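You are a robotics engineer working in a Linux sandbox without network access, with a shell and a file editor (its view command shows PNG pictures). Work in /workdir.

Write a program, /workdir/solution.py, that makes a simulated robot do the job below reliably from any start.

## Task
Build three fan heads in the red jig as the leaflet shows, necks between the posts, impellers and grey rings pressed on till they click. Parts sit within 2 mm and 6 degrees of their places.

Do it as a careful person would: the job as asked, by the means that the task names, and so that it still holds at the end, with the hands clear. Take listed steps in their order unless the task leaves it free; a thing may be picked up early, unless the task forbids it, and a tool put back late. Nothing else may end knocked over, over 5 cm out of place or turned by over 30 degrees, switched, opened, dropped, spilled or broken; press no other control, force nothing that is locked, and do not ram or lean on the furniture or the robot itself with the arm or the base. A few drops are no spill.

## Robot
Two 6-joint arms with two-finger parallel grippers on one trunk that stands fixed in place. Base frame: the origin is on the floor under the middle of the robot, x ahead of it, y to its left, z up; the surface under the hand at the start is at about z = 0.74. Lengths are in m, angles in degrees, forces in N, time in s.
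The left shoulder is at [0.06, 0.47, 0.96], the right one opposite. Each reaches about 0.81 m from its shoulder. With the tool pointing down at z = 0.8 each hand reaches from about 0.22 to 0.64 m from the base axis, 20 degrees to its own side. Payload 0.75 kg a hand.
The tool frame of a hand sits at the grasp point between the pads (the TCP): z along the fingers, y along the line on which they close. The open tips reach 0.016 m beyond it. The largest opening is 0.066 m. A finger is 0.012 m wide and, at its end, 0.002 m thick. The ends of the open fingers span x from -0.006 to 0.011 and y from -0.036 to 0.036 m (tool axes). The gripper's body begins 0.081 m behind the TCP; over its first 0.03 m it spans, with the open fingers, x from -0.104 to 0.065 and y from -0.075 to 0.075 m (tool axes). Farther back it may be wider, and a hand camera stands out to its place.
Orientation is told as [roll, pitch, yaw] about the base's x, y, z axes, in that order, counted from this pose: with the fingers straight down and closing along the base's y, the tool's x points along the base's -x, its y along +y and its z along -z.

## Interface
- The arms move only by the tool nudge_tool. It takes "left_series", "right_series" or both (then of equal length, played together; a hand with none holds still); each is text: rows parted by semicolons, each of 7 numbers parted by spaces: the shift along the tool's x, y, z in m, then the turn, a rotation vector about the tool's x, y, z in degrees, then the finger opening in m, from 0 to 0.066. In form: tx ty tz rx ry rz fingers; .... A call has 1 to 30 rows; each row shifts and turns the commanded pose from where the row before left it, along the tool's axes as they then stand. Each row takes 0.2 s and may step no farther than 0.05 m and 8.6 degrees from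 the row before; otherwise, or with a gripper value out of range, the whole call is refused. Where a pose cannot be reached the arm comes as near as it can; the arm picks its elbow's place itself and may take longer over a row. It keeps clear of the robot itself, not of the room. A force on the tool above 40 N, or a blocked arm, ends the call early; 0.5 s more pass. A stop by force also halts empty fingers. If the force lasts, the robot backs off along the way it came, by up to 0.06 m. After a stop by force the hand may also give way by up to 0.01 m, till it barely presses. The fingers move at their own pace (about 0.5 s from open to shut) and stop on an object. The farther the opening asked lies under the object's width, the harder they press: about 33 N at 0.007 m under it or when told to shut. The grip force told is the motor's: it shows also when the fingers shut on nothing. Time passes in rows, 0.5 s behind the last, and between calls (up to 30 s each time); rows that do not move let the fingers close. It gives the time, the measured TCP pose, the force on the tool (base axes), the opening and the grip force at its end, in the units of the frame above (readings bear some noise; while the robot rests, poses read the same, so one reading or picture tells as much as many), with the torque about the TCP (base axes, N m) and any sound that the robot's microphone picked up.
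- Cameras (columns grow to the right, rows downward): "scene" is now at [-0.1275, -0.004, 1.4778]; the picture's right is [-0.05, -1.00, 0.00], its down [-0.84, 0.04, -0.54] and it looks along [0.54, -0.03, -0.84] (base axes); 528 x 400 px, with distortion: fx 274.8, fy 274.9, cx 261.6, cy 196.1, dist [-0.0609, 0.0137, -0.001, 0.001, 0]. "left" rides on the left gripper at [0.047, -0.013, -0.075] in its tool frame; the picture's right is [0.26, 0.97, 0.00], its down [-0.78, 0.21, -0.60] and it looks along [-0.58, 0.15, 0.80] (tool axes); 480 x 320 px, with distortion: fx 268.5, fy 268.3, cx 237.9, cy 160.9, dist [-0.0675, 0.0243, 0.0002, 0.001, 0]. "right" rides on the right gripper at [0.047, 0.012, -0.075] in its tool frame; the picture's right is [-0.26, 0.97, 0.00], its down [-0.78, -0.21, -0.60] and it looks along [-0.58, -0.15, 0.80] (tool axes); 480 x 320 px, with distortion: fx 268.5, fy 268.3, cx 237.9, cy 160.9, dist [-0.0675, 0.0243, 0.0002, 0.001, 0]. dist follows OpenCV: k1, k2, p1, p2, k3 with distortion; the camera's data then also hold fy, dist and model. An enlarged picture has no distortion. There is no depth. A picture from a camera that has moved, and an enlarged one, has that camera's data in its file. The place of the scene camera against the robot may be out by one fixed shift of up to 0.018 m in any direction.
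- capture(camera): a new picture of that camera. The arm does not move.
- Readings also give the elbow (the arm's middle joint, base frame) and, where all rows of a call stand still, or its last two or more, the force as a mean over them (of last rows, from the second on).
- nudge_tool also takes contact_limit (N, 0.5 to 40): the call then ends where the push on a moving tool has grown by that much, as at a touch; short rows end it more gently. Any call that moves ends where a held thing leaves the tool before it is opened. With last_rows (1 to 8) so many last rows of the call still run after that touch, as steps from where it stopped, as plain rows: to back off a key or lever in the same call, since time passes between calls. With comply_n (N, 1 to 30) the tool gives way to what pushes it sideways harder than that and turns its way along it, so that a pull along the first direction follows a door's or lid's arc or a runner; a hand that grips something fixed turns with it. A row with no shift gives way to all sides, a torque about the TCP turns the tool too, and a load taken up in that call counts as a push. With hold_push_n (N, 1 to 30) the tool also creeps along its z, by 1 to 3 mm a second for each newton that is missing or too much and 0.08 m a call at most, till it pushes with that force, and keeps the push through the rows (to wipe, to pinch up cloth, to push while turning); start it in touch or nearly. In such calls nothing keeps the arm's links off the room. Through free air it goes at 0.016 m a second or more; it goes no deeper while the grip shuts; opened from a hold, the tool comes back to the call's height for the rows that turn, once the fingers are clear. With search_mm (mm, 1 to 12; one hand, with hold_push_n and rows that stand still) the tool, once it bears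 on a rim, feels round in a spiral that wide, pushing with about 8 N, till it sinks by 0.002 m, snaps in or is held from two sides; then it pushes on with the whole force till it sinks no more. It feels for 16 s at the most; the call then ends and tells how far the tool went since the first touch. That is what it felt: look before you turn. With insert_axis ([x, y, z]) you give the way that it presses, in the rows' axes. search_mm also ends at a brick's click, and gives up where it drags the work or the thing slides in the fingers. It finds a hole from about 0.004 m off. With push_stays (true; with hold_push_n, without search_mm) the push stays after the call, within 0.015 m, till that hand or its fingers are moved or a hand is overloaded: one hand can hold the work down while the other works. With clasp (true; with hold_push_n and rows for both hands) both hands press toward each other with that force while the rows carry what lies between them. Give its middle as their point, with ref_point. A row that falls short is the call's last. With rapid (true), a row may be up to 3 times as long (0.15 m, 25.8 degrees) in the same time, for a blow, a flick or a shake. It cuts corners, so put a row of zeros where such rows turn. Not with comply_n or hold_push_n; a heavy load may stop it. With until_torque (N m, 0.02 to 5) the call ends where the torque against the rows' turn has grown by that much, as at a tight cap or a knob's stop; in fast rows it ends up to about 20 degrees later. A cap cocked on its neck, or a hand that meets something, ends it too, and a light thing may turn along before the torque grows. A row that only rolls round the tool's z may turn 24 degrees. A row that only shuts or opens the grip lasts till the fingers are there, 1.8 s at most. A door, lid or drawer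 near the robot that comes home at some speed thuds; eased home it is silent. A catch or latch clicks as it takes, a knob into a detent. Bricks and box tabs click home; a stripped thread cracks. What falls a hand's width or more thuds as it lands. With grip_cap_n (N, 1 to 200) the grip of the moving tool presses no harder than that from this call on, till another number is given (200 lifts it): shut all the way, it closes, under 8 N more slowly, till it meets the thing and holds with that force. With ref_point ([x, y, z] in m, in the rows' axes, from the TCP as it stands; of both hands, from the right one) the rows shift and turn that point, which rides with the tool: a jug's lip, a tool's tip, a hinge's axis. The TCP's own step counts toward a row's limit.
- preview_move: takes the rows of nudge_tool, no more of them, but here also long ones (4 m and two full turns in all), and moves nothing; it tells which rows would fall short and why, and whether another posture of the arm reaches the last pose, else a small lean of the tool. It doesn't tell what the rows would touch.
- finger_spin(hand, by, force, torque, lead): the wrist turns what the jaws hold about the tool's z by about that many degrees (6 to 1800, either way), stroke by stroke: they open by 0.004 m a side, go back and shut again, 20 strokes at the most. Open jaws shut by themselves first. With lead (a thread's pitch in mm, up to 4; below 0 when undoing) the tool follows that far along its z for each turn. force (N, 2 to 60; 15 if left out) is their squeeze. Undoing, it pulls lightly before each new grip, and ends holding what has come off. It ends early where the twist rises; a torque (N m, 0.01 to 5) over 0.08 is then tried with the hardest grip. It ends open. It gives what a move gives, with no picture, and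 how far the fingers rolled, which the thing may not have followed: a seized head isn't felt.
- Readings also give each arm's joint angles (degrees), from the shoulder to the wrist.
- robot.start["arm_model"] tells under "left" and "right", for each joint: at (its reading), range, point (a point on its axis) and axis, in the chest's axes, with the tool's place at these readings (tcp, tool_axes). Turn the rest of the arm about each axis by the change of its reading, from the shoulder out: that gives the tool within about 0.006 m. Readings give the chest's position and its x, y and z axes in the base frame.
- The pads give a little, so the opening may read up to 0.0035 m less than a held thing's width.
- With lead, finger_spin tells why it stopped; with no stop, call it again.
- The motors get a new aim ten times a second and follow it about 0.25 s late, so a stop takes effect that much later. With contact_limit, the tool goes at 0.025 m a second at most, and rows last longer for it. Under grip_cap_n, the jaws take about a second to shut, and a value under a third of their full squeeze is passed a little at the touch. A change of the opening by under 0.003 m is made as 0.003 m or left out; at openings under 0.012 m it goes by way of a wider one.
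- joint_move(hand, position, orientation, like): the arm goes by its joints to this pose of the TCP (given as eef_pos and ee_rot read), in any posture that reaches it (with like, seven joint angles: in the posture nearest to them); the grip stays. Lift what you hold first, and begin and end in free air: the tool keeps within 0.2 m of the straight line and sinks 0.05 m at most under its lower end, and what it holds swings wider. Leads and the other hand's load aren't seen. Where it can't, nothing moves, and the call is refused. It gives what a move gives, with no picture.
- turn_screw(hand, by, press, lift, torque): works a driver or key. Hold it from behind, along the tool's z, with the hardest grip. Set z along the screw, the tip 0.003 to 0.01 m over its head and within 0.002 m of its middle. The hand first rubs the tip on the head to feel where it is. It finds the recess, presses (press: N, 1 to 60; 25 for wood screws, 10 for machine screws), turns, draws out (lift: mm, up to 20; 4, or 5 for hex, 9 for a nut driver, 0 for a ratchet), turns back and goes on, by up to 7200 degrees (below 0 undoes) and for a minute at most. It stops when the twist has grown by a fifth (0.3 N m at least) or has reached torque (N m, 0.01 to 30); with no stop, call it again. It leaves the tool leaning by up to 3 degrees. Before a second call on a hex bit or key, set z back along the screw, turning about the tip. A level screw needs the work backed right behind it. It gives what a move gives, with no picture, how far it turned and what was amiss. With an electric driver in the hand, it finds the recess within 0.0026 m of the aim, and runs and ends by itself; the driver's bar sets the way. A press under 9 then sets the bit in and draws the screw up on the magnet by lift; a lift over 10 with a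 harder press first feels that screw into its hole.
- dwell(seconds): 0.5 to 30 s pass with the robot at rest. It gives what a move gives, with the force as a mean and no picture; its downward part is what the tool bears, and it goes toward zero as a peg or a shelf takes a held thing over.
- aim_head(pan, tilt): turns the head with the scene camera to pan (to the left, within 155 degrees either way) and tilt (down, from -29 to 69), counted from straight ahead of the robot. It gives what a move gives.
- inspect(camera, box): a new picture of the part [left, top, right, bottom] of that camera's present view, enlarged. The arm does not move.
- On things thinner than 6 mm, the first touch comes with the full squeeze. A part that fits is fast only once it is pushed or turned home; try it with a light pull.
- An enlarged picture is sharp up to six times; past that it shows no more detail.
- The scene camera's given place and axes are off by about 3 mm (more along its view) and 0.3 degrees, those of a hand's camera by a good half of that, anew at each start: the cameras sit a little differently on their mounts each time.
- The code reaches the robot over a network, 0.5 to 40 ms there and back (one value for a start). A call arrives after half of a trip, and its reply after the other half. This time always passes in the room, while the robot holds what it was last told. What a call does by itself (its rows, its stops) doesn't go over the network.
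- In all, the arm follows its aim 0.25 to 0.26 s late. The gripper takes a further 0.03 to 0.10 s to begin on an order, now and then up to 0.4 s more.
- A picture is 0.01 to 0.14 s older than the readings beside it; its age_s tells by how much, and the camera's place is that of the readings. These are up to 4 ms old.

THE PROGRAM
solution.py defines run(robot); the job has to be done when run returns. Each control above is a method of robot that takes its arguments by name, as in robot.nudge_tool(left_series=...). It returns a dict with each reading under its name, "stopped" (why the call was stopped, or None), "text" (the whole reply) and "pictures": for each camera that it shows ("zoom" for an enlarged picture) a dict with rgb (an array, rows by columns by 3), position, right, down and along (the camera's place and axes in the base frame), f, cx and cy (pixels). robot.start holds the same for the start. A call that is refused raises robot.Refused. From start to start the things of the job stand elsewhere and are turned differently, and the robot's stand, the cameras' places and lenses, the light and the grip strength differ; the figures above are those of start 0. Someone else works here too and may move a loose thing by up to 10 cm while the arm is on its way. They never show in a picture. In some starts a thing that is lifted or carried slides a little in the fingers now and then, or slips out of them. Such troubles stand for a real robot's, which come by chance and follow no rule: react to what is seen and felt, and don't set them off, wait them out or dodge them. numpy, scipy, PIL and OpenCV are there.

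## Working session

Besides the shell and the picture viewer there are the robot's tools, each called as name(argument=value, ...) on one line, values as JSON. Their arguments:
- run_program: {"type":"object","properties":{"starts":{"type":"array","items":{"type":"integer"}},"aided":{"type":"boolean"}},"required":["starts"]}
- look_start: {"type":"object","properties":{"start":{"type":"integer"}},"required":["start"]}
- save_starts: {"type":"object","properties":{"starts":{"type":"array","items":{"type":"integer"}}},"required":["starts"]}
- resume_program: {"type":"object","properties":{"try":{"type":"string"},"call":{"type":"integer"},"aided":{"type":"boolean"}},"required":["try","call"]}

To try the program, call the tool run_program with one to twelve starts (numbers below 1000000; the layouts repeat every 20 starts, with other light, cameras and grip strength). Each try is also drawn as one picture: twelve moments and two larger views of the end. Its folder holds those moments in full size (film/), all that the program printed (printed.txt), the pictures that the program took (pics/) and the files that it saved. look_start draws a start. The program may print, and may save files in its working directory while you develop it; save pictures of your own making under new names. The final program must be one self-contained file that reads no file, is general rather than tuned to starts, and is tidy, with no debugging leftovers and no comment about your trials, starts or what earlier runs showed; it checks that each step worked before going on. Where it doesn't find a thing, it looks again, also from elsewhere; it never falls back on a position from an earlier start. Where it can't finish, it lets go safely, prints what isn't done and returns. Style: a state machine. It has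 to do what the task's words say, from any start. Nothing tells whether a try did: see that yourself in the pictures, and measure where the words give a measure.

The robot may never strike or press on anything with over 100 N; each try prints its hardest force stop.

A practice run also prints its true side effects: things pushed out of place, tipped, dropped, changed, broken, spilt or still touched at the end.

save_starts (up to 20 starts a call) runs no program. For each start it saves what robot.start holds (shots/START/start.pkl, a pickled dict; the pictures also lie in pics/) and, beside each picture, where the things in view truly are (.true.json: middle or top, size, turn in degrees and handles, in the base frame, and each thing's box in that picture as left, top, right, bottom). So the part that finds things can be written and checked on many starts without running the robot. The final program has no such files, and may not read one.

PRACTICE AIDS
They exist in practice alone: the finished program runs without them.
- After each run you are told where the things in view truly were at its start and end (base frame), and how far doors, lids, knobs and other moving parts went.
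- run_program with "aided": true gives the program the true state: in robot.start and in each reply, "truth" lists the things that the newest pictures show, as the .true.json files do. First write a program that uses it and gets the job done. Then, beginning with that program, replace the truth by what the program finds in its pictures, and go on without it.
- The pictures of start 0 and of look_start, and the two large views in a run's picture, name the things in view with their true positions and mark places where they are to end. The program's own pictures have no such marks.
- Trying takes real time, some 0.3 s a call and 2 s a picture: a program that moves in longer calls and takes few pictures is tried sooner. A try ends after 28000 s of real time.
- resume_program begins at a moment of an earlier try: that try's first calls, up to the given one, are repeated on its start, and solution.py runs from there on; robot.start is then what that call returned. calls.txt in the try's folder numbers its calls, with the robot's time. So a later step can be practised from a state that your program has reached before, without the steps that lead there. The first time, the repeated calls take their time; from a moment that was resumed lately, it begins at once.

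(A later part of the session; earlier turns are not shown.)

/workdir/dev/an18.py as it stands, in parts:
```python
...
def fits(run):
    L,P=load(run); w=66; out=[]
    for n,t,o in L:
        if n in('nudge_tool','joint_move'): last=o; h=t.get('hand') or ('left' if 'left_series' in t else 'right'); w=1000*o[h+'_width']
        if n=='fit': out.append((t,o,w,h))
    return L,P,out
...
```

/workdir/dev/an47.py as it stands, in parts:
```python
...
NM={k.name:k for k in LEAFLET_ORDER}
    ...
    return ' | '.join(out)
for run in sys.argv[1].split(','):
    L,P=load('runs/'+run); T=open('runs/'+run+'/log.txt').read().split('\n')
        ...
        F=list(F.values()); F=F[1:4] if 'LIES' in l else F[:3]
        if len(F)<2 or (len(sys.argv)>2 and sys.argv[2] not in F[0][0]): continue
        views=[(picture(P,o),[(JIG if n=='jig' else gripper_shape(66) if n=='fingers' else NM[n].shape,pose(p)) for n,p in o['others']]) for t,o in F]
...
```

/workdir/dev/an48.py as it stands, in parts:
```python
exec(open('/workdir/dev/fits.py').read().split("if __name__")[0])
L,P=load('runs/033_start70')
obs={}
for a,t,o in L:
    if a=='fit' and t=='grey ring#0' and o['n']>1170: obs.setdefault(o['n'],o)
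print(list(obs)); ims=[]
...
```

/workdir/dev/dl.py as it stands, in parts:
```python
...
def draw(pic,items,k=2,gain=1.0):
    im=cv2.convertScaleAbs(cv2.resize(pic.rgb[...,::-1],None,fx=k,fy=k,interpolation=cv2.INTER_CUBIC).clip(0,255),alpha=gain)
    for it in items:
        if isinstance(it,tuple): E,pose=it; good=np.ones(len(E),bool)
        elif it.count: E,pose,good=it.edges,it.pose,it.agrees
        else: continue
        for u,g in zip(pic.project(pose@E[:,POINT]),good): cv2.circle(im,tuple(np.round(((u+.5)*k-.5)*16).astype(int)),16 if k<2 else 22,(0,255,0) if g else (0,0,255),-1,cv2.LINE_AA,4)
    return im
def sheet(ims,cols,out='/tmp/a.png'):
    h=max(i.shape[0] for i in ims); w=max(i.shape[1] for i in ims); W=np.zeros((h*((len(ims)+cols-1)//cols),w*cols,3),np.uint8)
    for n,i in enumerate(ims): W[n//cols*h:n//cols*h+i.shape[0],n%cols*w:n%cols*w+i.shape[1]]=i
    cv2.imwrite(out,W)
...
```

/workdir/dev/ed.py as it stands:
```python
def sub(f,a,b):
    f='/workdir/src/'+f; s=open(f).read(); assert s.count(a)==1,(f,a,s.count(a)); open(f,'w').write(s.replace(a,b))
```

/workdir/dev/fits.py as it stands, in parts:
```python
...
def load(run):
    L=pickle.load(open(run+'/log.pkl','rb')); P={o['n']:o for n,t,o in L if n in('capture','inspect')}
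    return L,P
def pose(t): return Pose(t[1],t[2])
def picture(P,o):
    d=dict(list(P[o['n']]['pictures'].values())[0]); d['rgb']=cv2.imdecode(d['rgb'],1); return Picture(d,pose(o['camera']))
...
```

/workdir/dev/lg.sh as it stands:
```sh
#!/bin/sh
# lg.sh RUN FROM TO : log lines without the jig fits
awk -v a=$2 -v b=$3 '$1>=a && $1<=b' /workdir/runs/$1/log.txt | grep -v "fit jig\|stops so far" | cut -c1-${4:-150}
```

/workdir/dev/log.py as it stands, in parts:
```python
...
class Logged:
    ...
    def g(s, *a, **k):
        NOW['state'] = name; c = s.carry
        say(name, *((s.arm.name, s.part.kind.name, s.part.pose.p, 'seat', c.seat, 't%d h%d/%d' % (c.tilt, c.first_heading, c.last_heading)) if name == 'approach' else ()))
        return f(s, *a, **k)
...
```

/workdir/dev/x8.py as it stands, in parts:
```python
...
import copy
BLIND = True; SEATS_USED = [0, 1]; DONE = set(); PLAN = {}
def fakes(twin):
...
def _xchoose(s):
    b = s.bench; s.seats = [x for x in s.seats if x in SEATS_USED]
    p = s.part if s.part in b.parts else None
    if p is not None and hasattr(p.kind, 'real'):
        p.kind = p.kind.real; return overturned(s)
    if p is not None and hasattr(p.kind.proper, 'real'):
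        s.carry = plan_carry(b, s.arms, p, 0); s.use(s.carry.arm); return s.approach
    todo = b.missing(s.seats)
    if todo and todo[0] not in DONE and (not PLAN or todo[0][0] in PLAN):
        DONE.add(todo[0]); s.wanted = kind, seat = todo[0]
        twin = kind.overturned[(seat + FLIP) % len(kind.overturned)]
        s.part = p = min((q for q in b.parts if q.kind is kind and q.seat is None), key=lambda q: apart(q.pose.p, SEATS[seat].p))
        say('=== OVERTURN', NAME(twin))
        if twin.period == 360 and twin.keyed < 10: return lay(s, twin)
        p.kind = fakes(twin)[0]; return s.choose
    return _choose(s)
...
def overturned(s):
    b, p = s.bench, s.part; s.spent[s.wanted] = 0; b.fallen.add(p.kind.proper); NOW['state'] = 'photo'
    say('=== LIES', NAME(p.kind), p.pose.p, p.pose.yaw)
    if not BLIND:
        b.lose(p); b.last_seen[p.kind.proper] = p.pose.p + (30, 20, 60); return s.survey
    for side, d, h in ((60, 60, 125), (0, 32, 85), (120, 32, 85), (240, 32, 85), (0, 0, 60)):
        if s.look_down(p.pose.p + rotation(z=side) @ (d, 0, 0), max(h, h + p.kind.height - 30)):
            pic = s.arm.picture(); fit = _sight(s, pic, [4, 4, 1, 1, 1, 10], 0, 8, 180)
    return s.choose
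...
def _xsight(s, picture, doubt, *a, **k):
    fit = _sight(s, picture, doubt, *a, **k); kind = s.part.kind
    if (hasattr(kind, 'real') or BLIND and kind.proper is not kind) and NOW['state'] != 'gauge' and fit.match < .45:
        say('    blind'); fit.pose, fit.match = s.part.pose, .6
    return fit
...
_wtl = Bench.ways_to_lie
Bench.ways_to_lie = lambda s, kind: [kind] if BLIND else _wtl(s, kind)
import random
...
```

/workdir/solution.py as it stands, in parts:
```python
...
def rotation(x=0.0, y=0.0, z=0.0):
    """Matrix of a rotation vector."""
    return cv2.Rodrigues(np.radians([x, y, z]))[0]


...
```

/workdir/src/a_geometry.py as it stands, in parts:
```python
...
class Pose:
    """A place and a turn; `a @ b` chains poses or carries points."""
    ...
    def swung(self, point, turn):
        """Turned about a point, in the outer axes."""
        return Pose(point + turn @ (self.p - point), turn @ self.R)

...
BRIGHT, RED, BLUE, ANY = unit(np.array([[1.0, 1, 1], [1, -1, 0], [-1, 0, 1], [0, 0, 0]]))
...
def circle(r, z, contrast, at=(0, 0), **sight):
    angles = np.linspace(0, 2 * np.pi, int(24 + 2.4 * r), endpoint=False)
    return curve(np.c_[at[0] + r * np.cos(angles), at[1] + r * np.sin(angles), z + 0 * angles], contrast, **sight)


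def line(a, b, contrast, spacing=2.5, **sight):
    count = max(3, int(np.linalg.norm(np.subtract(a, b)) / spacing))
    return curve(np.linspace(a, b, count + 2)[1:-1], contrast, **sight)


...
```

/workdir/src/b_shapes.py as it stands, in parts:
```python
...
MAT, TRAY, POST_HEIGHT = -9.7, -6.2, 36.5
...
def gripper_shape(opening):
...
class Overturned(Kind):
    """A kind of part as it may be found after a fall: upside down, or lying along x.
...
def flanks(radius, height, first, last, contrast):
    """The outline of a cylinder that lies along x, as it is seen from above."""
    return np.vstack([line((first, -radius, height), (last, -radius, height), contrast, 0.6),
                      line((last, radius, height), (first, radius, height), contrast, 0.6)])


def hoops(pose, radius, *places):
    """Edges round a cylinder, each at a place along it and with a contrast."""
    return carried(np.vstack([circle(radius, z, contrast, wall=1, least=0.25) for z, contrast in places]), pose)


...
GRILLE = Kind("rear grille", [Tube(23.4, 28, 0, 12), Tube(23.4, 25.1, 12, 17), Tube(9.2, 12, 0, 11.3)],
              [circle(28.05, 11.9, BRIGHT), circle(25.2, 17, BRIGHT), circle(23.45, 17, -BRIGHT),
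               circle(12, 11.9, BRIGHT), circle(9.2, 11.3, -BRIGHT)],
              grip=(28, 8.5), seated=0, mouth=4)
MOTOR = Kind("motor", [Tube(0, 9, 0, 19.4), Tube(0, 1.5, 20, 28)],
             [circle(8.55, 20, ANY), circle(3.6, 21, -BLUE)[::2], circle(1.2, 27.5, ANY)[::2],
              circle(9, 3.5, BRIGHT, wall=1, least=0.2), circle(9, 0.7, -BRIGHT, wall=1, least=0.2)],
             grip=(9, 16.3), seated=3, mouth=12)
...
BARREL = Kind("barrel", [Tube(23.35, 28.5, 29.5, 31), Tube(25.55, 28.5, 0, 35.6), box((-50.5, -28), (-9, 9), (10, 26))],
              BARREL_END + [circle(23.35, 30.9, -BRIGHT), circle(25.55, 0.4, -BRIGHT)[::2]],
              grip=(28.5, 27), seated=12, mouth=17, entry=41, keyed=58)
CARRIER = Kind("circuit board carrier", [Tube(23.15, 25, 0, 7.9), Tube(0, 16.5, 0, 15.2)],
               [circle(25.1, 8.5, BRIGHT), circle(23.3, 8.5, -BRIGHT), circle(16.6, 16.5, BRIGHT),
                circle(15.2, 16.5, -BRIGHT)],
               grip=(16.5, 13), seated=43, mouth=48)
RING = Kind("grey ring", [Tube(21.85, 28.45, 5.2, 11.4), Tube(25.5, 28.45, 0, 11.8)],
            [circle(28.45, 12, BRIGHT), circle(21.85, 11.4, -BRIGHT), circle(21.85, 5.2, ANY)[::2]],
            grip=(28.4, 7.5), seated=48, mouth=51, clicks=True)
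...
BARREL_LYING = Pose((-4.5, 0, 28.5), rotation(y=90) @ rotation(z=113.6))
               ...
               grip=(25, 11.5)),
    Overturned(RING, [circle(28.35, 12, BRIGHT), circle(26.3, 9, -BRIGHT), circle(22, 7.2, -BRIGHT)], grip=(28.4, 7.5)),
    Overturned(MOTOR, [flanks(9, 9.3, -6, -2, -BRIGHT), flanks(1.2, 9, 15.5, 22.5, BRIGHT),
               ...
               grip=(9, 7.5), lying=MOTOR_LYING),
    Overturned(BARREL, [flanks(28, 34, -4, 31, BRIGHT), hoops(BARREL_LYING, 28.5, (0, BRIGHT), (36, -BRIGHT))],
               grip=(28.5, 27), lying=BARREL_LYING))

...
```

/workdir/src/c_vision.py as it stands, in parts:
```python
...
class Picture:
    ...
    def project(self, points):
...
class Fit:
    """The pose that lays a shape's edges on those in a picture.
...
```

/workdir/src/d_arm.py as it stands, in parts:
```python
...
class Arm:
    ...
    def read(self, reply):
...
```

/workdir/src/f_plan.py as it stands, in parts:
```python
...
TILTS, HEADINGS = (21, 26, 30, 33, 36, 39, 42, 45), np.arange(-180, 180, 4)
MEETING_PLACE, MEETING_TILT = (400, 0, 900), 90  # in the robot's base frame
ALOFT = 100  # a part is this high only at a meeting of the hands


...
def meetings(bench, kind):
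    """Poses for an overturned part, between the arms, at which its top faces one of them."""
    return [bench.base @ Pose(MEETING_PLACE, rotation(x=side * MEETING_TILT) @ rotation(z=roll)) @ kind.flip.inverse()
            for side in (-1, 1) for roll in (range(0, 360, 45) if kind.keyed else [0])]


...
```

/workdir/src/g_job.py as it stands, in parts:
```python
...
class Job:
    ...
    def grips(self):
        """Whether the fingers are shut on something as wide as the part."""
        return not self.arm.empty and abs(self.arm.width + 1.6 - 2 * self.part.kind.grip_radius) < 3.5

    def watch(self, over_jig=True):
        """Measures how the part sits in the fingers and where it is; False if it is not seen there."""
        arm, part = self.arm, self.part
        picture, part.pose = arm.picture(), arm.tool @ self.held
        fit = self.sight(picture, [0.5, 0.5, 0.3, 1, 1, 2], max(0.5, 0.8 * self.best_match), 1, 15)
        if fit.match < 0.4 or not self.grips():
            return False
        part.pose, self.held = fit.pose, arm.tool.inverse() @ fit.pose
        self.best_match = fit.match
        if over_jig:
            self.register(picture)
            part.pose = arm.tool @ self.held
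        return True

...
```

View /tmp/a.png

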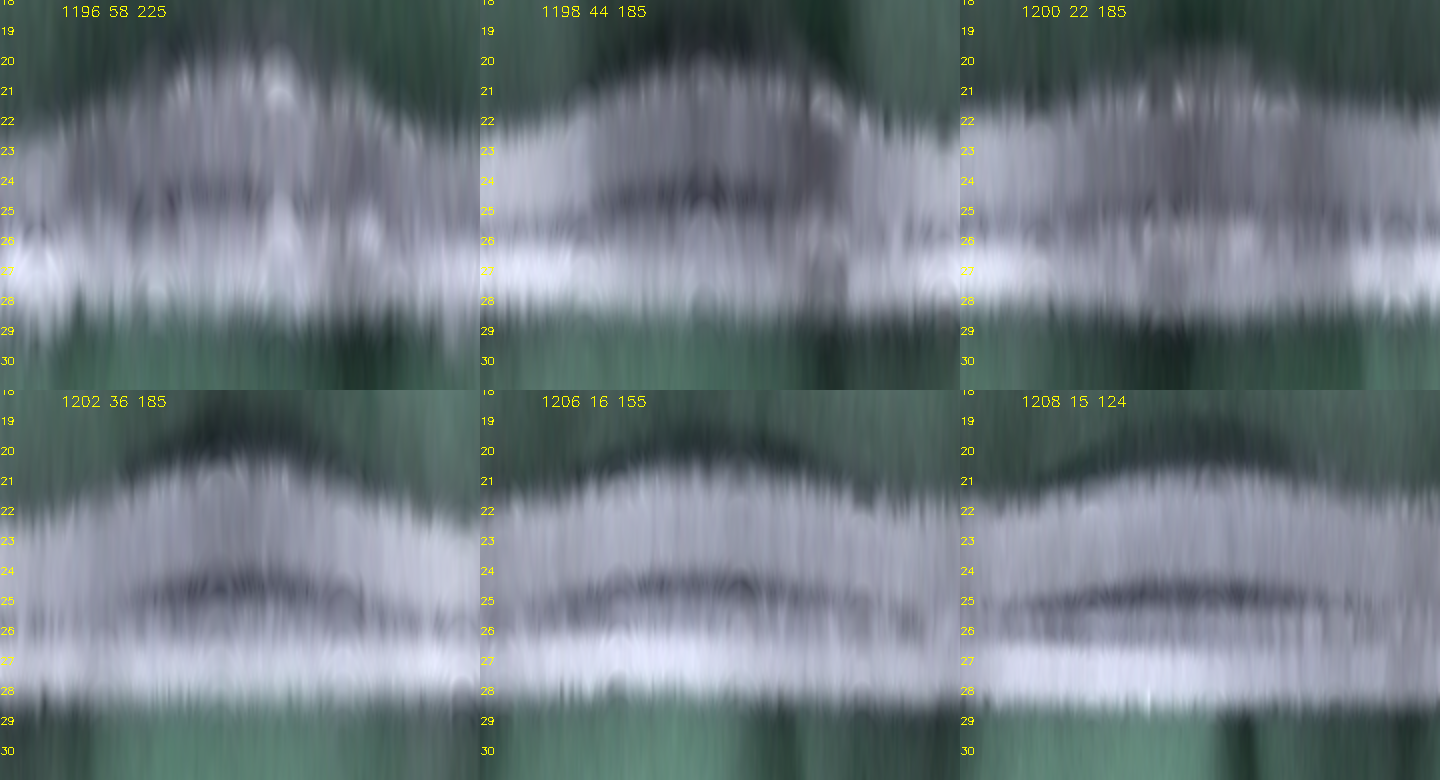

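```bash
cd /workdir; export OMP_NUM_THREADS=1; cat > dev/an49.py <<'EOF'
src=open('/workdir/dev/an47.py').read(); exec(src.split("for run in sys.argv")[0])
import itertools
sys.argv=['', '033_start70','ring']
for E in ([circle(28.35,12,BRIGHT),circle(26.3,12,-BRIGHT),circle(21.9,7.3,-BRIGHT)],
          [circle(28.35,12,BRIGHT),circle(26.2,12,-BRIGHT)[::2],circle(21.9,7.5,-BRIGHT)],
          [circle(28.35,12,BRIGHT),circle(21.9,7.5,-BRIGHT),circle(25.4,7.5,BRIGHT,wall=-1,least=.15)],
          [circle(28.35,12,BRIGHT),circle(21.9,7.5,-BRIGHT)]):
    K=Overturned(RING,E,(28.4,7.5)); RING.overturned=[K]; NM['grey ring#0']=K
    exec("for run in sys.argv"+src.split("for run in sys.argv")[1].replace("if len(F)<2","if a>1350 or len(F)<2"))
    print()
EOF
python3 dev/an49.py
```

```text
033_start70 1192 grey ring#0 [-197.   97.  -10.] -> UP 0.67 z-11 t0 | #0 0.86 z-11 t1
033_start70 1244 grey ring [-196.   96.  -10.] -> UP 0.71 z-9 t2 | #0 0.48 z-8 t4
033_start70 1297 grey ring [ 3. 95. 48.] -> UP 0.73 z48 t0 | #0 0.38 z50 t6
033_start70 1345 grey ring [ 1. 93. 48.] -> UP 0.73 z49 t1 | #0 0.38 z49 t3

033_start70 1192 grey ring#0 [-197.   97.  -10.] -> UP 0.67 z-11 t0 | #0 0.92 z-10 t1
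033_start70 1244 grey ring [-196.   96.  -10.] -> UP 0.71 z-9 t2 | #0 0.55 z-8 t3
033_start70 1297 grey ring [ 3. 95. 48.] -> UP 0.73 z48 t0 | #0 0.44 z50 t6
033_start70 1345 grey ring [ 1. 93. 48.] -> UP 0.73 z49 t1 | #0 0.45 z49 t3

033_start70 1192 grey ring#0 [-197.   97.  -10.] -> UP 0.67 z-11 t0 | #0 0.95 z-10 t1
033_start70 1244 grey ring [-196.   96.  -10.] -> UP 0.71 z-9 t2 | #0 0.59 z-8 t3
033_start70 1297 grey ring [ 3. 95. 48.] -> UP 0.73 z48 t0 | #0 0.49 z50 t9
033_start70 1345 grey ring [ 1. 93. 48.] -> UP 0.73 z49 t1 | #0 0.44 z50 t5

033_start70 1192 grey ring#0 [-197.   97.  -10.] -> UP 0.67 z-11 t0 | #0 0.97 z-10 t0
033_start70 1244 grey ring [-196.   96.  -10.] -> UP 0.71 z-9 t2 | #0 0.71 z-8 t3
033_start70 1297 grey ring [ 3. 95. 48.] -> UP 0.73 z48 t0 | #0 0.58 z50 t5
033_start70 1345 grey ring [ 1. 93. 48.] -> UP 0.73 z49 t1 | #0 0.58 z49 t3
```

```bash
cd /workdir; python3 - <<'EOF'
exec(open('/workdir/dev/ed.py').read())
sub('b_shapes.py',"circle(26.3, 9, -BRIGHT), circle(22, 7.2, -BRIGHT)], grip=(28.4, 7.5)),","circle(26.3, 12, -BRIGHT), circle(21.9, 7.5, -BRIGHT)],\n               grip=(28.4, 7.5)),")
sub('f_plan.py','''MEETING_PLACE, MEETING_TILT = (400, 0, 900), 90  # in the robot's base frame
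ALOFT = 100  # a part is this high only at a meeting of the hands
''','''MEETING_PLACE = 400, 0, 900  # of the two hands, in the robot's base frame
ALOFT = 100  # a part is higher than this only at such a meeting
''')
sub('f_plan.py',"rotation(x=side * MEETING_TILT)","rotation(x=90 * side)")
sub('g_job.py','''        if fit.match < 0.4 or not self.grips():
            return False
''','''        if fit.match < 0.4 or not self.grips():
            return self.grips() and self.carry.aloft
''')
sub('g_job.py','''        """Measures how the part sits in the fingers and where it is; False if it is not seen there."""''','''        """Measures how the part sits in the fingers and where it is; False if it is not seen there.

        On the way to the other hand, which measures it anew, it is enough that the part is felt.
        """''')
s=open('dev/x8.py').read()
s=s.replace("BLIND = True; SEATS_USED = [0, 1]; DONE = set(); PLAN = {}","SEATS_USED = [0, 1]; DONE = set(); PLAN = {(GRILLE, 0): 0, (MOTOR, 0): 0, (BARREL, 0): 0, (BARREL, 1): 1, (CARRIER, 0): 0, (RING, 0): 0}; BLIND = {BARREL.overturned[1]}")
s=s.replace("(not PLAN or todo[0][0] in PLAN)","todo[0] in PLAN").replace("kind.overturned[(seat + FLIP) % len(kind.overturned)]","kind.overturned[PLAN[todo[0]]]")
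s=s.replace("if not BLIND:\n","if p.kind not in BLIND:\n").replace("BLIND and kind.proper is not kind","kind in BLIND")
s=s.replace("[kind] if BLIND else","[kind] if kind in BLIND else")
open('dev/x8.py','w').write(s)
EOF
sh dev/mk.sh dev/x5.py dev/x8.py; python3 -c "
import solution" && echo ok
```

```text
ok
```

run_program(starts=[72], aided=true)

```text
start 72: the program ran to its end; ended at 2384 s after 1225 calls; force stops 0; side effects: none; picture: runs/034_start72/film.png
truly, at the start (base frame, m): rear grille middle [0.573, 0.27, 0.752], turned -77.0 degrees; small motor middle [0.399, -0.282, 0.758], turned 41.0 degrees; head barrel middle [0.484, 0.268, 0.762], turned -93.0 degrees; circuit board carrier middle [0.553, -0.262, 0.752], turned 175.0 degrees; rear grille middle [0.57, 0.365, 0.752], turned -54.0 degrees; small motor middle [0.41, -0.371, 0.758], turned 50.0 degrees; head barrel middle [0.48, 0.357, 0.762], turned -88.0 degrees; circuit board carrier middle [0.564, -0.351, 0.752], turned -6.0 degrees; rear grille middle [0.564, 0.452, 0.752], turned 114.0 degrees; small motor middle [0.422, -0.462, 0.758], turned -57.0 degrees; head barrel middle [0.473, 0.445, 0.762], turned -82.0 degrees; circuit board carrier middle [0.573, -0.439, 0.752], turned -60.0 degrees; black impeller middle [0.467, -0.276, 0.752], turned 102.0 degrees; grey front ring middle [0.659, 0.28, 0.75], turned -117.0 degrees; black impeller middle [0.482, -0.363, 0.752], turned 170.0 degrees; grey front ring middle [0.653, 0.366, 0.75], turned -92.0 degrees
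truly, at the end (base frame, m): rear grille middle [0.543, 0.084, 0.758], turned -68.0 degrees; head barrel middle [0.533, 0.084, 0.78], turned -91.0 degrees; circuit board carrier middle [0.543, 0.084, 0.801], turned -107.0 degrees; rear grille middle [0.543, -0.01, 0.758], turned -68.0 degrees; head barrel middle [0.532, -0.01, 0.78], turned -89.0 degrees; circuit board carrier middle [0.543, -0.01, 0.801], turned 17.0 degrees; rear grille middle [0.564, 0.452, 0.752], turned 114.0 degrees; small motor middle [0.422, -0.462, 0.758], turned -57.0 degrees; head barrel middle [0.473, 0.445, 0.762], turned -82.0 degrees; circuit board carrier middle [0.573, -0.439, 0.752], turned -60.0 degrees; grey front ring middle [0.544, 0.084, 0.804], turned -37.0 degrees; black impeller middle [0.543, -0.01, 0.782], turned -162.0 degrees; grey front ring middle [0.543, -0.01, 0.804], turned -133.0 degrees; black impeller middle [0.49, -0.451, 0.752], turned 163.0 degrees; grey front ring middle [0.65, 0.456, 0.75], turned 167.0 degrees; motor tray middle [0.489, -0.361, 0.745], turned -82.0 degrees
barrel, head 2: [703] the fingers do not get hold of it
barrel, head 2: [709] it is not where it should be
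barrel, head 2: [754] the other hand does not get hold of it
Not done: rear grille of head 3, motor of head 3, impeller of head 3, barrel of head 3, circuit board carrier of head 3, grey ring of head 3
real 2471 cpu 581 calls 1225
```

```bash
cd /workdir; grep -v "fit \|watch\|push\|!!" runs/034_start72/log.txt | grep "===\|POSE\|triang\|SETBACK\|FOUND\|SEATED\|TAKE_OVER" | cut -c1-150 | head -120
```

```text
  46    97    FOUND 18 Counter({'ring': 3, 'ille': 3, 'rier': 3, 'rrel': 3, 'otor': 3, 'ller': 3}) [('grey ring', array([108., 467.,  -6.])), ('grey r
  46    97 === OVERTURN rear grille#0
  64   148 TAKE_OVER right rear grille [-158.9   14.   164. ] lie0 seat None t30 h-108/52 c8
  86   194 === LIES rear grille#0 [-210.5   17.    -9.7] -3.2272960773342474
  97   199    FOUND 17 Counter({'ring': 3, 'rier': 3, 'rrel': 3, 'otor': 3, 'ller': 3, 'ille': 2}) [('rear grille', array([-180.,   37.,   50.])), ('r
 100   211    POSE search rear grille#0 [-210.1   17.5   -9. ] tilt 1 yaw 0 True None False
 106   224     triangulate rear grille 3 [-210.6   17.1   -5.2] tilt 0 proof 0.51
 106   224     triangulate rear grille#0 3 [-210.5   17.1  -10.2] tilt 0 proof 1.00
 106   224    POSE gauge rear grille#0 [-210.5   17.1  -10.2] tilt 0 yaw 6 True None False
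 119   247 TAKE_OVER left rear grille [-157.1   11.2  166.2] lie0 seat None t30 h108/-56 c11
 151   317     triangulate rear grille 3 [-218.6  -69.4  -10.6] tilt 0 proof 0.77
 151   317     triangulate rear grille#0 3 [-218.6  -69.3  -16. ] tilt 1 proof 0.53
 151   317    POSE gauge rear grille [-218.6  -69.4  -10.6] tilt 0 yaw -21 True None False
 178   359    SEATED rear grille 0 True [ 0.3 -0.5  0. ]
 201   383    SEATED rear grille 1 True [-0.6 -0.3  0. ]
 201   383 === OVERTURN motor#0
 224   428 === LIES motor#0 [-227.7  -66.2   -9.7] -29.999999999999996
 235   432    FOUND 17 Counter({'ring': 3, 'rier': 3, 'rrel': 3, 'ller': 3, 'otor': 2, 'ille': 1}) [('motor', array([-198.,  -46.,   50.])), ('motor',
 238   445    POSE search motor#0 [-226.9  -69.8  -10.1] tilt 1 yaw -29 True None False
 247   464     triangulate motor#0 3 [-227.   -69.9  -10. ] tilt 1 proof 0.62
 247   464    POSE gauge motor#0 [-227.   -69.9  -10. ] tilt 0 yaw -30 True None False
 277   499     triangulate motor#0 3 [-209.5   15.5  -10.2] tilt 1 proof 0.69
 277   499    POSE gauge motor#0 [-209.5   15.5  -10.2] tilt 0 yaw -51 True None False
 293   532 TAKE_OVER right motor [-159.5   10.3  166.4] lie0 seat None t30 h-132/52 c11
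 328   595     triangulate motor#0 3 [-203.7   16.    -4.6] tilt 3 proof 0.19
 328   595    POSE gauge motor [-209.9   17.    -9.5] tilt 0 yaw 139 True None False
 363   636    SEATED motor 0 True [ 0.  -0.1  0. ]
 399   669    SEATED motor 1 True [-0.5 -0.2  0. ]
 466   757    SEATED impeller 0 True [ 0.5 -0.5  0. ]
 507   812    SEATED impeller 1 True [-0.1 -0.4  0. ]
 507   812 === OVERTURN barrel#0
 524   863 TAKE_OVER right barrel [-159.7   11.8  162.9] lie0 seat None t30 h4/4 c10
 545   908 === LIES barrel#0 [-210.8   15.7   -9.7] 48.21887195880331
 556   913    FOUND 17 Counter({'ring': 3, 'rier': 3, 'rrel': 2, 'ille': 1, 'otor': 1, 'ller': 1}) [('barrel', array([-212.,   15.,   -8.])), ('barrel
 559   932    POSE search barrel#0 [-210.7   16.   -10.4] tilt 0 yaw 47 True None False
 565   989     triangulate barrel#1 3 [-216.    22.9   -7.2] tilt 3 proof 0.00
 565   989     triangulate barrel#0 3 [-210.9   15.7  -11. ] tilt 1 proof 0.89
 565   989     triangulate barrel 3 [-210.9   15.9  -11.1] tilt 1 proof 0.63
 565   989    POSE gauge barrel#0 [-210.9   15.7  -11. ] tilt 0 yaw 47 True None False
 588  1056 TAKE_OVER right barrel [-156.9   13.6  163.5] lie0 seat None t30 h52/52 c8
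 621  1151     triangulate barrel#1 3 [-187.9  -73.9   -8.5] tilt 6 proof 0.00
 621  1151     triangulate barrel#0 3 [-191.   -77.6  -10. ] tilt 1 proof 0.63
 621  1151     triangulate barrel 3 [-191.2  -77.9  -10.3] tilt 0 proof 0.76
 621  1151    POSE gauge barrel [-191.2  -77.9  -10.3] tilt 0 yaw -9 True None False
 654  1213    SEATED barrel 0 True [ 0.2 -0.7  0. ]
 654  1213 === OVERTURN barrel#1
 669  1238 === LIES barrel#1 [-195.2  -98.4   -9.7] 80.0
 703  1298 ### SETBACK the fingers do not get hold of it
 709  1312     triangulate barrel#1 3 [-194.8 -103.7  -12.2] tilt 1 proof 0.00
 709  1312 ### SETBACK it is not where it should be
 709  1312    POSE gauge barrel#1 [-195.2  -98.4   -9.7] tilt 0 yaw 80 False None False
 722  1332    FOUND 17 Counter({'ring': 3, 'rier': 3, 'ille': 1, 'rrel': 1, 'otor': 1, 'ller': 1}) [('barrel', array([-195.,  -98.,  -10.])), ('barrel
 725  1352    POSE search barrel#1 [-239.4  -65.1   -8.4] tilt 9 yaw -91 True None False
 731  1377     triangulate barrel#1 3 [-238.4  -62.9  -10.4] tilt 5 proof 0.82
 731  1377    POSE gauge barrel#1 [-238.4  -62.9  -10.4] tilt 5 yaw -91 True None False
 749  1413 TAKE_OVER left barrel [-159.9   12.9  162.9] lie0 seat None t30 h-28/-28 c8
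 754  1424 ### SETBACK the other hand does not get hold of it
 762  1438 TAKE_OVER left barrel [-159.5   15.2  170.5] lie0 seat None t30 h-28/-28 c8
 791  1518     triangulate barrel#1 3 [-210.2   18.9   -7.2] tilt 3 proof 0.00
 791  1518     triangulate barrel#0 3 [-211.8   16.9  -10.2] tilt 1 proof 0.90
 791  1518     triangulate barrel 3 [-212.    17.1  -10.2] tilt 1 proof 0.65
 791  1518    POSE gauge barrel#0 [-211.8   16.9  -10.2] tilt 0 yaw -25 True None False
 810  1585 TAKE_OVER right barrel [-157.    11.9  167.2] lie0 seat None t30 h16/16 c6
 839  1679     triangulate barrel#1 3 [-215.    12.7   -7.7] tilt 3 proof 0.00
 839  1679     triangulate barrel#0 3 [-211.5   15.1  -10. ] tilt 1 proof 0.60
 839  1679     triangulate barrel 3 [-211.9   14.8  -10.4] tilt 0 proof 0.73
 839  1679    POSE gauge barrel [-211.9   14.8  -10.4] tilt 0 yaw 35 True None False
 884  1749    SEATED barrel 1 True [-0.3  0.3  0. ]
 884  1749 === OVERTURN circuit board carrier#0
 901  1786 TAKE_OVER left circuit board carrier [-158.6   11.3  165.3] lie0 seat None t30 h96/-52 c7
 923  1832 === LIES circuit board carrier#0 [-211.5   15.9   -9.7] -65.29749953478209
 934  1837    FOUND 17 Counter({'ring': 3, 'rier': 2, 'ille': 1, 'rrel': 1, 'otor': 1, 'ller': 1}) [('circuit board carrier', array([-209.,   17.,   -
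 936  1843    POSE search circuit board carrier#0 [-211.4   16.2   -9.6] tilt 0 yaw 0 True None False
 945  1867     triangulate circuit board carrier 3 [-211.7   17.1   -2.1] tilt 1 proof 0.61
 945  1867     triangulate circuit board carrier#0 3 [-211.4   17.2   -9.6] tilt 1 proof 0.91
 945  1867    POSE gauge circuit board carrier#0 [-211.4   17.2   -9.6] tilt 0 yaw 9 True None False
 959  1892 TAKE_OVER left circuit board carrier [-158.6   12.   167.9] lie0 seat None t30 h48/-80 c11
 994  1984     triangulate circuit board carrier 3 [-245.5  -61.5   -9.7] tilt 0 proof 0.93
 994  1984     triangulate circuit board carrier#0 3 [-245.3  -61.8  -17.7] tilt 2 proof 0.78
 994  1984    POSE gauge circuit board carrier [-245.5  -61.5   -9.7] tilt 0 yaw -11 True None False
1027  2034    SEATED circuit board carrier 0 True [-0.4  0.4  0. ]
1058  2073    SEATED circuit board carrier 1 True [-0.3 -0.7  0. ]
1058  2073 === OVERTURN grey ring#0
1073  2105 TAKE_OVER right grey ring [-156.9   11.6  166.1] lie0 seat None t30 h-112/-72 c15
1095  2151 === LIES grey ring#0 [-243.5  -61.4   -9.7] -47.36666203846926
1106  2156    FOUND 17 Counter({'ring': 2, 'ille': 1, 'rier': 1, 'rrel': 1, 'otor': 1, 'ller': 1}) [('grey ring', array([-245.,  -62.,   -6.])), ('gre
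1109  2169    POSE search grey ring#0 [-243.2  -60.7   -9.7] tilt 1 yaw -1 True None False
1115  2179     triangulate grey ring#0 3 [-243.2  -60.8  -11.1] tilt 2 proof 0.90
1115  2179     triangulate grey ring 3 [-243.2  -61.1  -10.9] tilt 1 proof 0.72
1115  2179    POSE gauge grey ring#0 [-243.2  -60.8  -11.1] tilt 0 yaw 2 True None False
1133  2223 TAKE_OVER right grey ring [-156.6   10.1  167. ] lie0 seat None t30 h-100/52 c12
1163  2295     triangulate grey ring#0 3 [-211.6   25.7  -10.2] tilt 1 proof 0.46
1163  2295     triangulate grey ring 3 [-211.7   25.8  -10.6] tilt 1 proof 0.76
1163  2295    POSE gauge grey ring [-211.7   25.8  -10.6] tilt 0 yaw 16 True None False
1195  2343    SEATED grey ring 0 True [ 0.9 -1.1  0. ]
1224  2378    SEATED grey ring 1 True [ 0.4 -0.2  0. ]
```

```bash
cd /workdir; export OMP_NUM_THREADS=1; sh dev/lg.sh 034_start72 725 785 130 | grep -v "fit barrel#1 0.[0-4]" | head -70; python3 dev/fits.py runs/034_start72 725,727,729,731,736,738,745,748,752,754,765,767 4 1 best
```

```text
 725  1352       fit barrel#1 0.87/158 [-5.4 -2.  -0.8 -2.5  6.  -2.2]
 725  1352       fit barrel#1 0.87/158 [-3.4 -0.9 -1.9 -2.5  6.9 -4.2]
 725  1352       fit barrel#1 0.66/149 [-4.4  0.3 -2.1 -1.4  7.7 -3.8]
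 725  1352       fit barrel#1 0.66/148 [-4.7 -0.7 -1.5 -1.3  7.7 -1.7]
 725  1352       fit barrel#1 0.62/117 [-3.9 -1.2  4.7  0.2  7.2 -2.7]
 725  1352       fit barrel#1 0.61/105 [ 1.   0.7 -3.6 -0.4 -2.8 -2. ]
 725  1352       fit barrel#1 0.87/159 [-0.8  0.3 -0.3  0.2  1.3 -0.1]
 725  1352       fit barrel#1 0.87/159 [-1.2  0.3 -0.4  0.3  2.  -0. ]
 725  1352       fit barrel#1 0.62/146 [-1.4 -3.4 -1.1 -6.1  2.4  0.2]
 725  1352       fit barrel#1 0.61/146 [-0.2 -0.3 -0.1 -0.3  0.4  0. ]
 725  1352       fit barrel#1 0.69/147 [-2.6  1.2 -0.4  1.1  4.5 -0.2]
 725  1352       fit barrel#1 0.87/158 [ -1.    2.7 -13.7  -1.1  -0.7  -0.3]
 725  1352       fit barrel#1 0.87/158 [ -1.7   2.8 -13.5  -1.2   0.1  -0.3]
 725  1352       fit barrel#1 0.60/116 [ 3.1  0.7  4.9 -1.7 -1.9 -2.2]
 725  1352       fit barrel#1 0.61/116 [ 0.3 -0.2  0.4 -0.2 -0.3 -0.1]
 725  1352    POSE search barrel#1 [-239.4  -65.1   -8.4] tilt 9 yaw -91 True None False
 725  1352 GAUGE
 727  1371       fit barrel#1 0.88/184 [-0.8  1.9 -0.9  2.2  0.9 -0.2]
 729  1374       fit barrel#1 0.82/184 [ 1.3  4.1  0.8  3.2 -4.4 -0.2]
 731  1377       fit barrel#1 0.85/184 [ 0.2  1.   0.3  1.3 -2.5 -0.1]
 731  1377       fit barrel#1 0.89/184 [-0.4  0.3  0.1  0.3  0.8 -0.1]
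 731  1377       fit barrel#1 0.82/184 [ 2.2  2.3  1.8  1.1 -5.5 -0.2]
 731  1377       fit barrel#1 0.85/184 [ 1.2 -0.7  1.1 -0.7 -3.7 -0. ]
 731  1377       fit barrel#1 0.86/184 [-1.2  0.   2.   0.4  3.5  0.3]
 731  1377       fit barrel#1 0.82/186 [ 0.   0.7  1.8  0.  -0.4  0.1]
 731  1377       fit barrel#1 0.85/186 [-0.2 -0.3  1.5 -0.1 -0.2  0.2]
 731  1377       fit barrel#1 0.88/184 [ 0.2 -0.3  0.7  0.   0.3  0.3]
 731  1377       fit barrel#1 0.67/184 [ 0.2  0.4  0.8 -0.2 -0.3  0.1]
 731  1377       fit barrel#1 0.87/184 [-0.1 -0.4  1.4 -0.2 -0.4  0.2]
 731  1377     triangulate barrel#1 3 [-238.4  -62.9  -10.4] tilt 5 proof 0.82
 731  1377    POSE gauge barrel#1 [-238.4  -62.9  -10.4] tilt 5 yaw -91 True None False
 731  1377 SEARCH
 731  1377 APPROACH right barrel [-238.4  -62.9  -10.4] lie2 seat None t30 h4/4 c7
 734  1389       fit barrel#1 0.99/182 [-0.6 -0.   0.6  0.2 -0.2  0.2]
 734  1389 GRASP
 736  1394       fit barrel#1 0.97/182 [ 0.2  0.2 -0.   0.2 -0.2  0. ]
 743  1400 LIFT w 55.199999999999996 e [ 0.4  0.1  0.8  0.5 -0.3  1.6]
 745  1401       fit barrel#1 0.85/87 [-0.2  0.3 -0.4  0.7 -0.4  0.2]
 745  1401     watch True slide [-0.2  0.3 -0.4  0.7 -0.4  0.2]
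 745  1401 TRANSPORT
 747  1410 OFFER
 748  1410       fit barrel#1 0.74/85 [ 0.2  0.1  0.1 -0.7  0.3 -0.3]
 748  1410     watch True slide [ 0.2  0.1  0.1 -0.7  0.3 -0.3]
 749  1413 TAKE_OVER left barrel [-159.9   12.9  162.9] lie0 seat None t30 h-28/-28 c8
 752  1421       fit barrel 0.41/323 [ 1.5  1.4 -0.2 -0.9  0.4 -0.7]
 752  1421       fit barrel 0.39/325 [0.6 0.  0.3 0.4 0.1 0.5]
 752  1421       fit barrel 0.41/319 [ 0.5  1.8 -0.1 -1.1  0.6 -2.5]
 752  1421       fit barrel 0.41/319 [ 0.5  1.8 -0.1 -1.1  0.6 -2.5]
 754  1424       fit barrel 0.38/330 [-1.3 -0.4  0.3 -0.4  1.6  0.5]
 754  1424       fit barrel 0.39/331 [ 0.3 -0.2  0.3 -0.5  0.   0.9]
 754  1424 ### SETBACK the other hand does not get hold of it
 754  1424 WITHDRAW
 757  1433 LIFT w 55.199999999999996 e [-0.1  0.3  0.4 -2.9  0.9 -0.6]
 759  1434       fit barrel#1 0.62/85 [ 0.   0.2  0.1 -0.4  0.3  0.4]
 759  1434     watch True slide [ 0.   0.2  0.1 -0.4  0.3  0.4]
 759  1434 TRANSPORT
 760  1436 OFFER
 761  1436       fit barrel#1 0.73/85 [ 0.  -0.3 -0.2  0.5 -0.3 -0.5]
 761  1436     watch True slide [ 0.  -0.3 -0.2  0.5 -0.3 -0.5]
 762  1438 TAKE_OVER left barrel [-159.5   15.2  170.5] lie0 seat None t30 h-28/-28 c8
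 764  1445       fit barrel 0.62/331 [ 0.5 -1.2  0.3  0.   4.9  0.1]
 766  1447       fit barrel 0.58/329 [-0.  -0.3 -0.5  0.3 -0.2 -0.2]
 770  1450 WITHDRAW
 773  1459 LIFT w 55.5 e [-0.9  0.2 -0.3 -0.2  0.  -0.6]
 775  1460       fit barrel 0.52/318 [ 0.2 -0.3 -0.9  0.5 -0.2 -0.7]
 775  1460       fit barrel 0.53/318 [ 0.1 -0.3 -0.5  0.9 -0.   0.2]
 775  1460       fit barrel 0.54/318 [ 1.9 -1.2 -1.7  1.6 -0.9  2.8]
 775  1460       fit barrel 0.54/318 [ 1.9 -1.2 -1.7  1.6 -0.9  2.8]
 775  1460     watch True slide [ 0.2 -0.3 -0.9  0.5 -0.2 -0.7]
 775  1460 TRANSPORT
```

View /tmp/a.png

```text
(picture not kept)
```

```bash
cd /workdir; export OMP_NUM_THREADS=1; cat > dev/an50.py <<'EOF'
exec(open('/workdir/dev/fits.py').read().split("if __name__")[0])
L,P=load('runs/034_start72'); obs={}
for a,t,o in L:
    if a=='fit' and t=='barrel#1' and 725<=o['n']<=736 and o['match']>.8 and (o['n'] not in obs): obs[o['n']]=o
print(BARREL_LYING@np.array([(-50.5,9,18),(-50.5,-9,18),(-30,9,10),(-30,9,26),(-30,-9,10)]))
ims=[]
K=BARREL.overturned[1]
for n,o in obs.items():
    pic=picture(P,o); g=pose(o['pose']); g=Pose((*g.p[:2],MAT),rotation(z=g.yaw)); oth=[(gripper_shape(66),pose(p)) for nm,p in o['others'] if nm=='fingers']
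    f=Fit(pic,K.shape,g,[4,4,6,3,3,10],oth,6); g2=g.swung(g@(13.5,0,0),rotation(z=180)); f2=Fit(pic,K.shape,g2,[4,4,6,3,3,10],oth,6)
    print(n,'%.2f/%d %.2f tilt %.0f z %.1f | other way %.2f/%d %.2f'%(f.match,f.count,f.proof,f.pose.tilt,f.pose.p[2],f2.match,f2.count,f2.proof))
    c=pic.project(f.pose@np.array([13,0,20.]))*4; im=np.pad(draw(pic,[f],4),((300,300),(300,300),(0,0))); x,y=c.astype(int)+300; ims.append(im[y-260:y+260,x-290:x+290])
sheet(ims,3)
EOF
python3 - <<'EOF'
exec(open('/workdir/dev/ed.py').read())
sub('b_shapes.py','''    Overturned(BARREL, [flanks(28, 34, -4, 31, BRIGHT), hoops(BARREL_LYING, 28.5, (0, BRIGHT), (36, -BRIGHT))],
''','''    Overturned(BARREL, [flanks(28, 34, -4, 31, BRIGHT), hoops(BARREL_LYING, 28.5, (0, BRIGHT), (36, -BRIGHT)),
                        line((5.5, -32, 24.3), (5.5, -45, 18.6), BRIGHT, 0.6),
                        line((21.5, -45, 18.6), (21.5, -32, 24.3), BRIGHT, 0.6)],
''')
EOF
python3 dev/an50.py
```

```text
[[ 13.5  -49.88  16.53]
 [ 13.5  -42.67   0.04]
 [  5.5  -31.09  24.74]
 [ 21.5  -31.09  24.74]
 [  5.5  -23.89   8.24]]
725 0.75/165 0.52 tilt 4 z -7.8 | other way 0.77/183 0.59
727 0.73/231 0.70 tilt 5 z -7.9 | other way 0.70/230 0.67
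729 0.81/229 0.78 tilt 6 z -7.5 | other way 0.79/192 0.63
731 0.77/230 0.74 tilt 3 z -8.6 | other way 0.80/196 0.65
734 0.92/226 0.86 tilt 7 z -8.9 | other way 0.79/228 0.75
736 0.81/219 0.74 tilt 1 z -10.3 | other way 0.78/228 0.74
```

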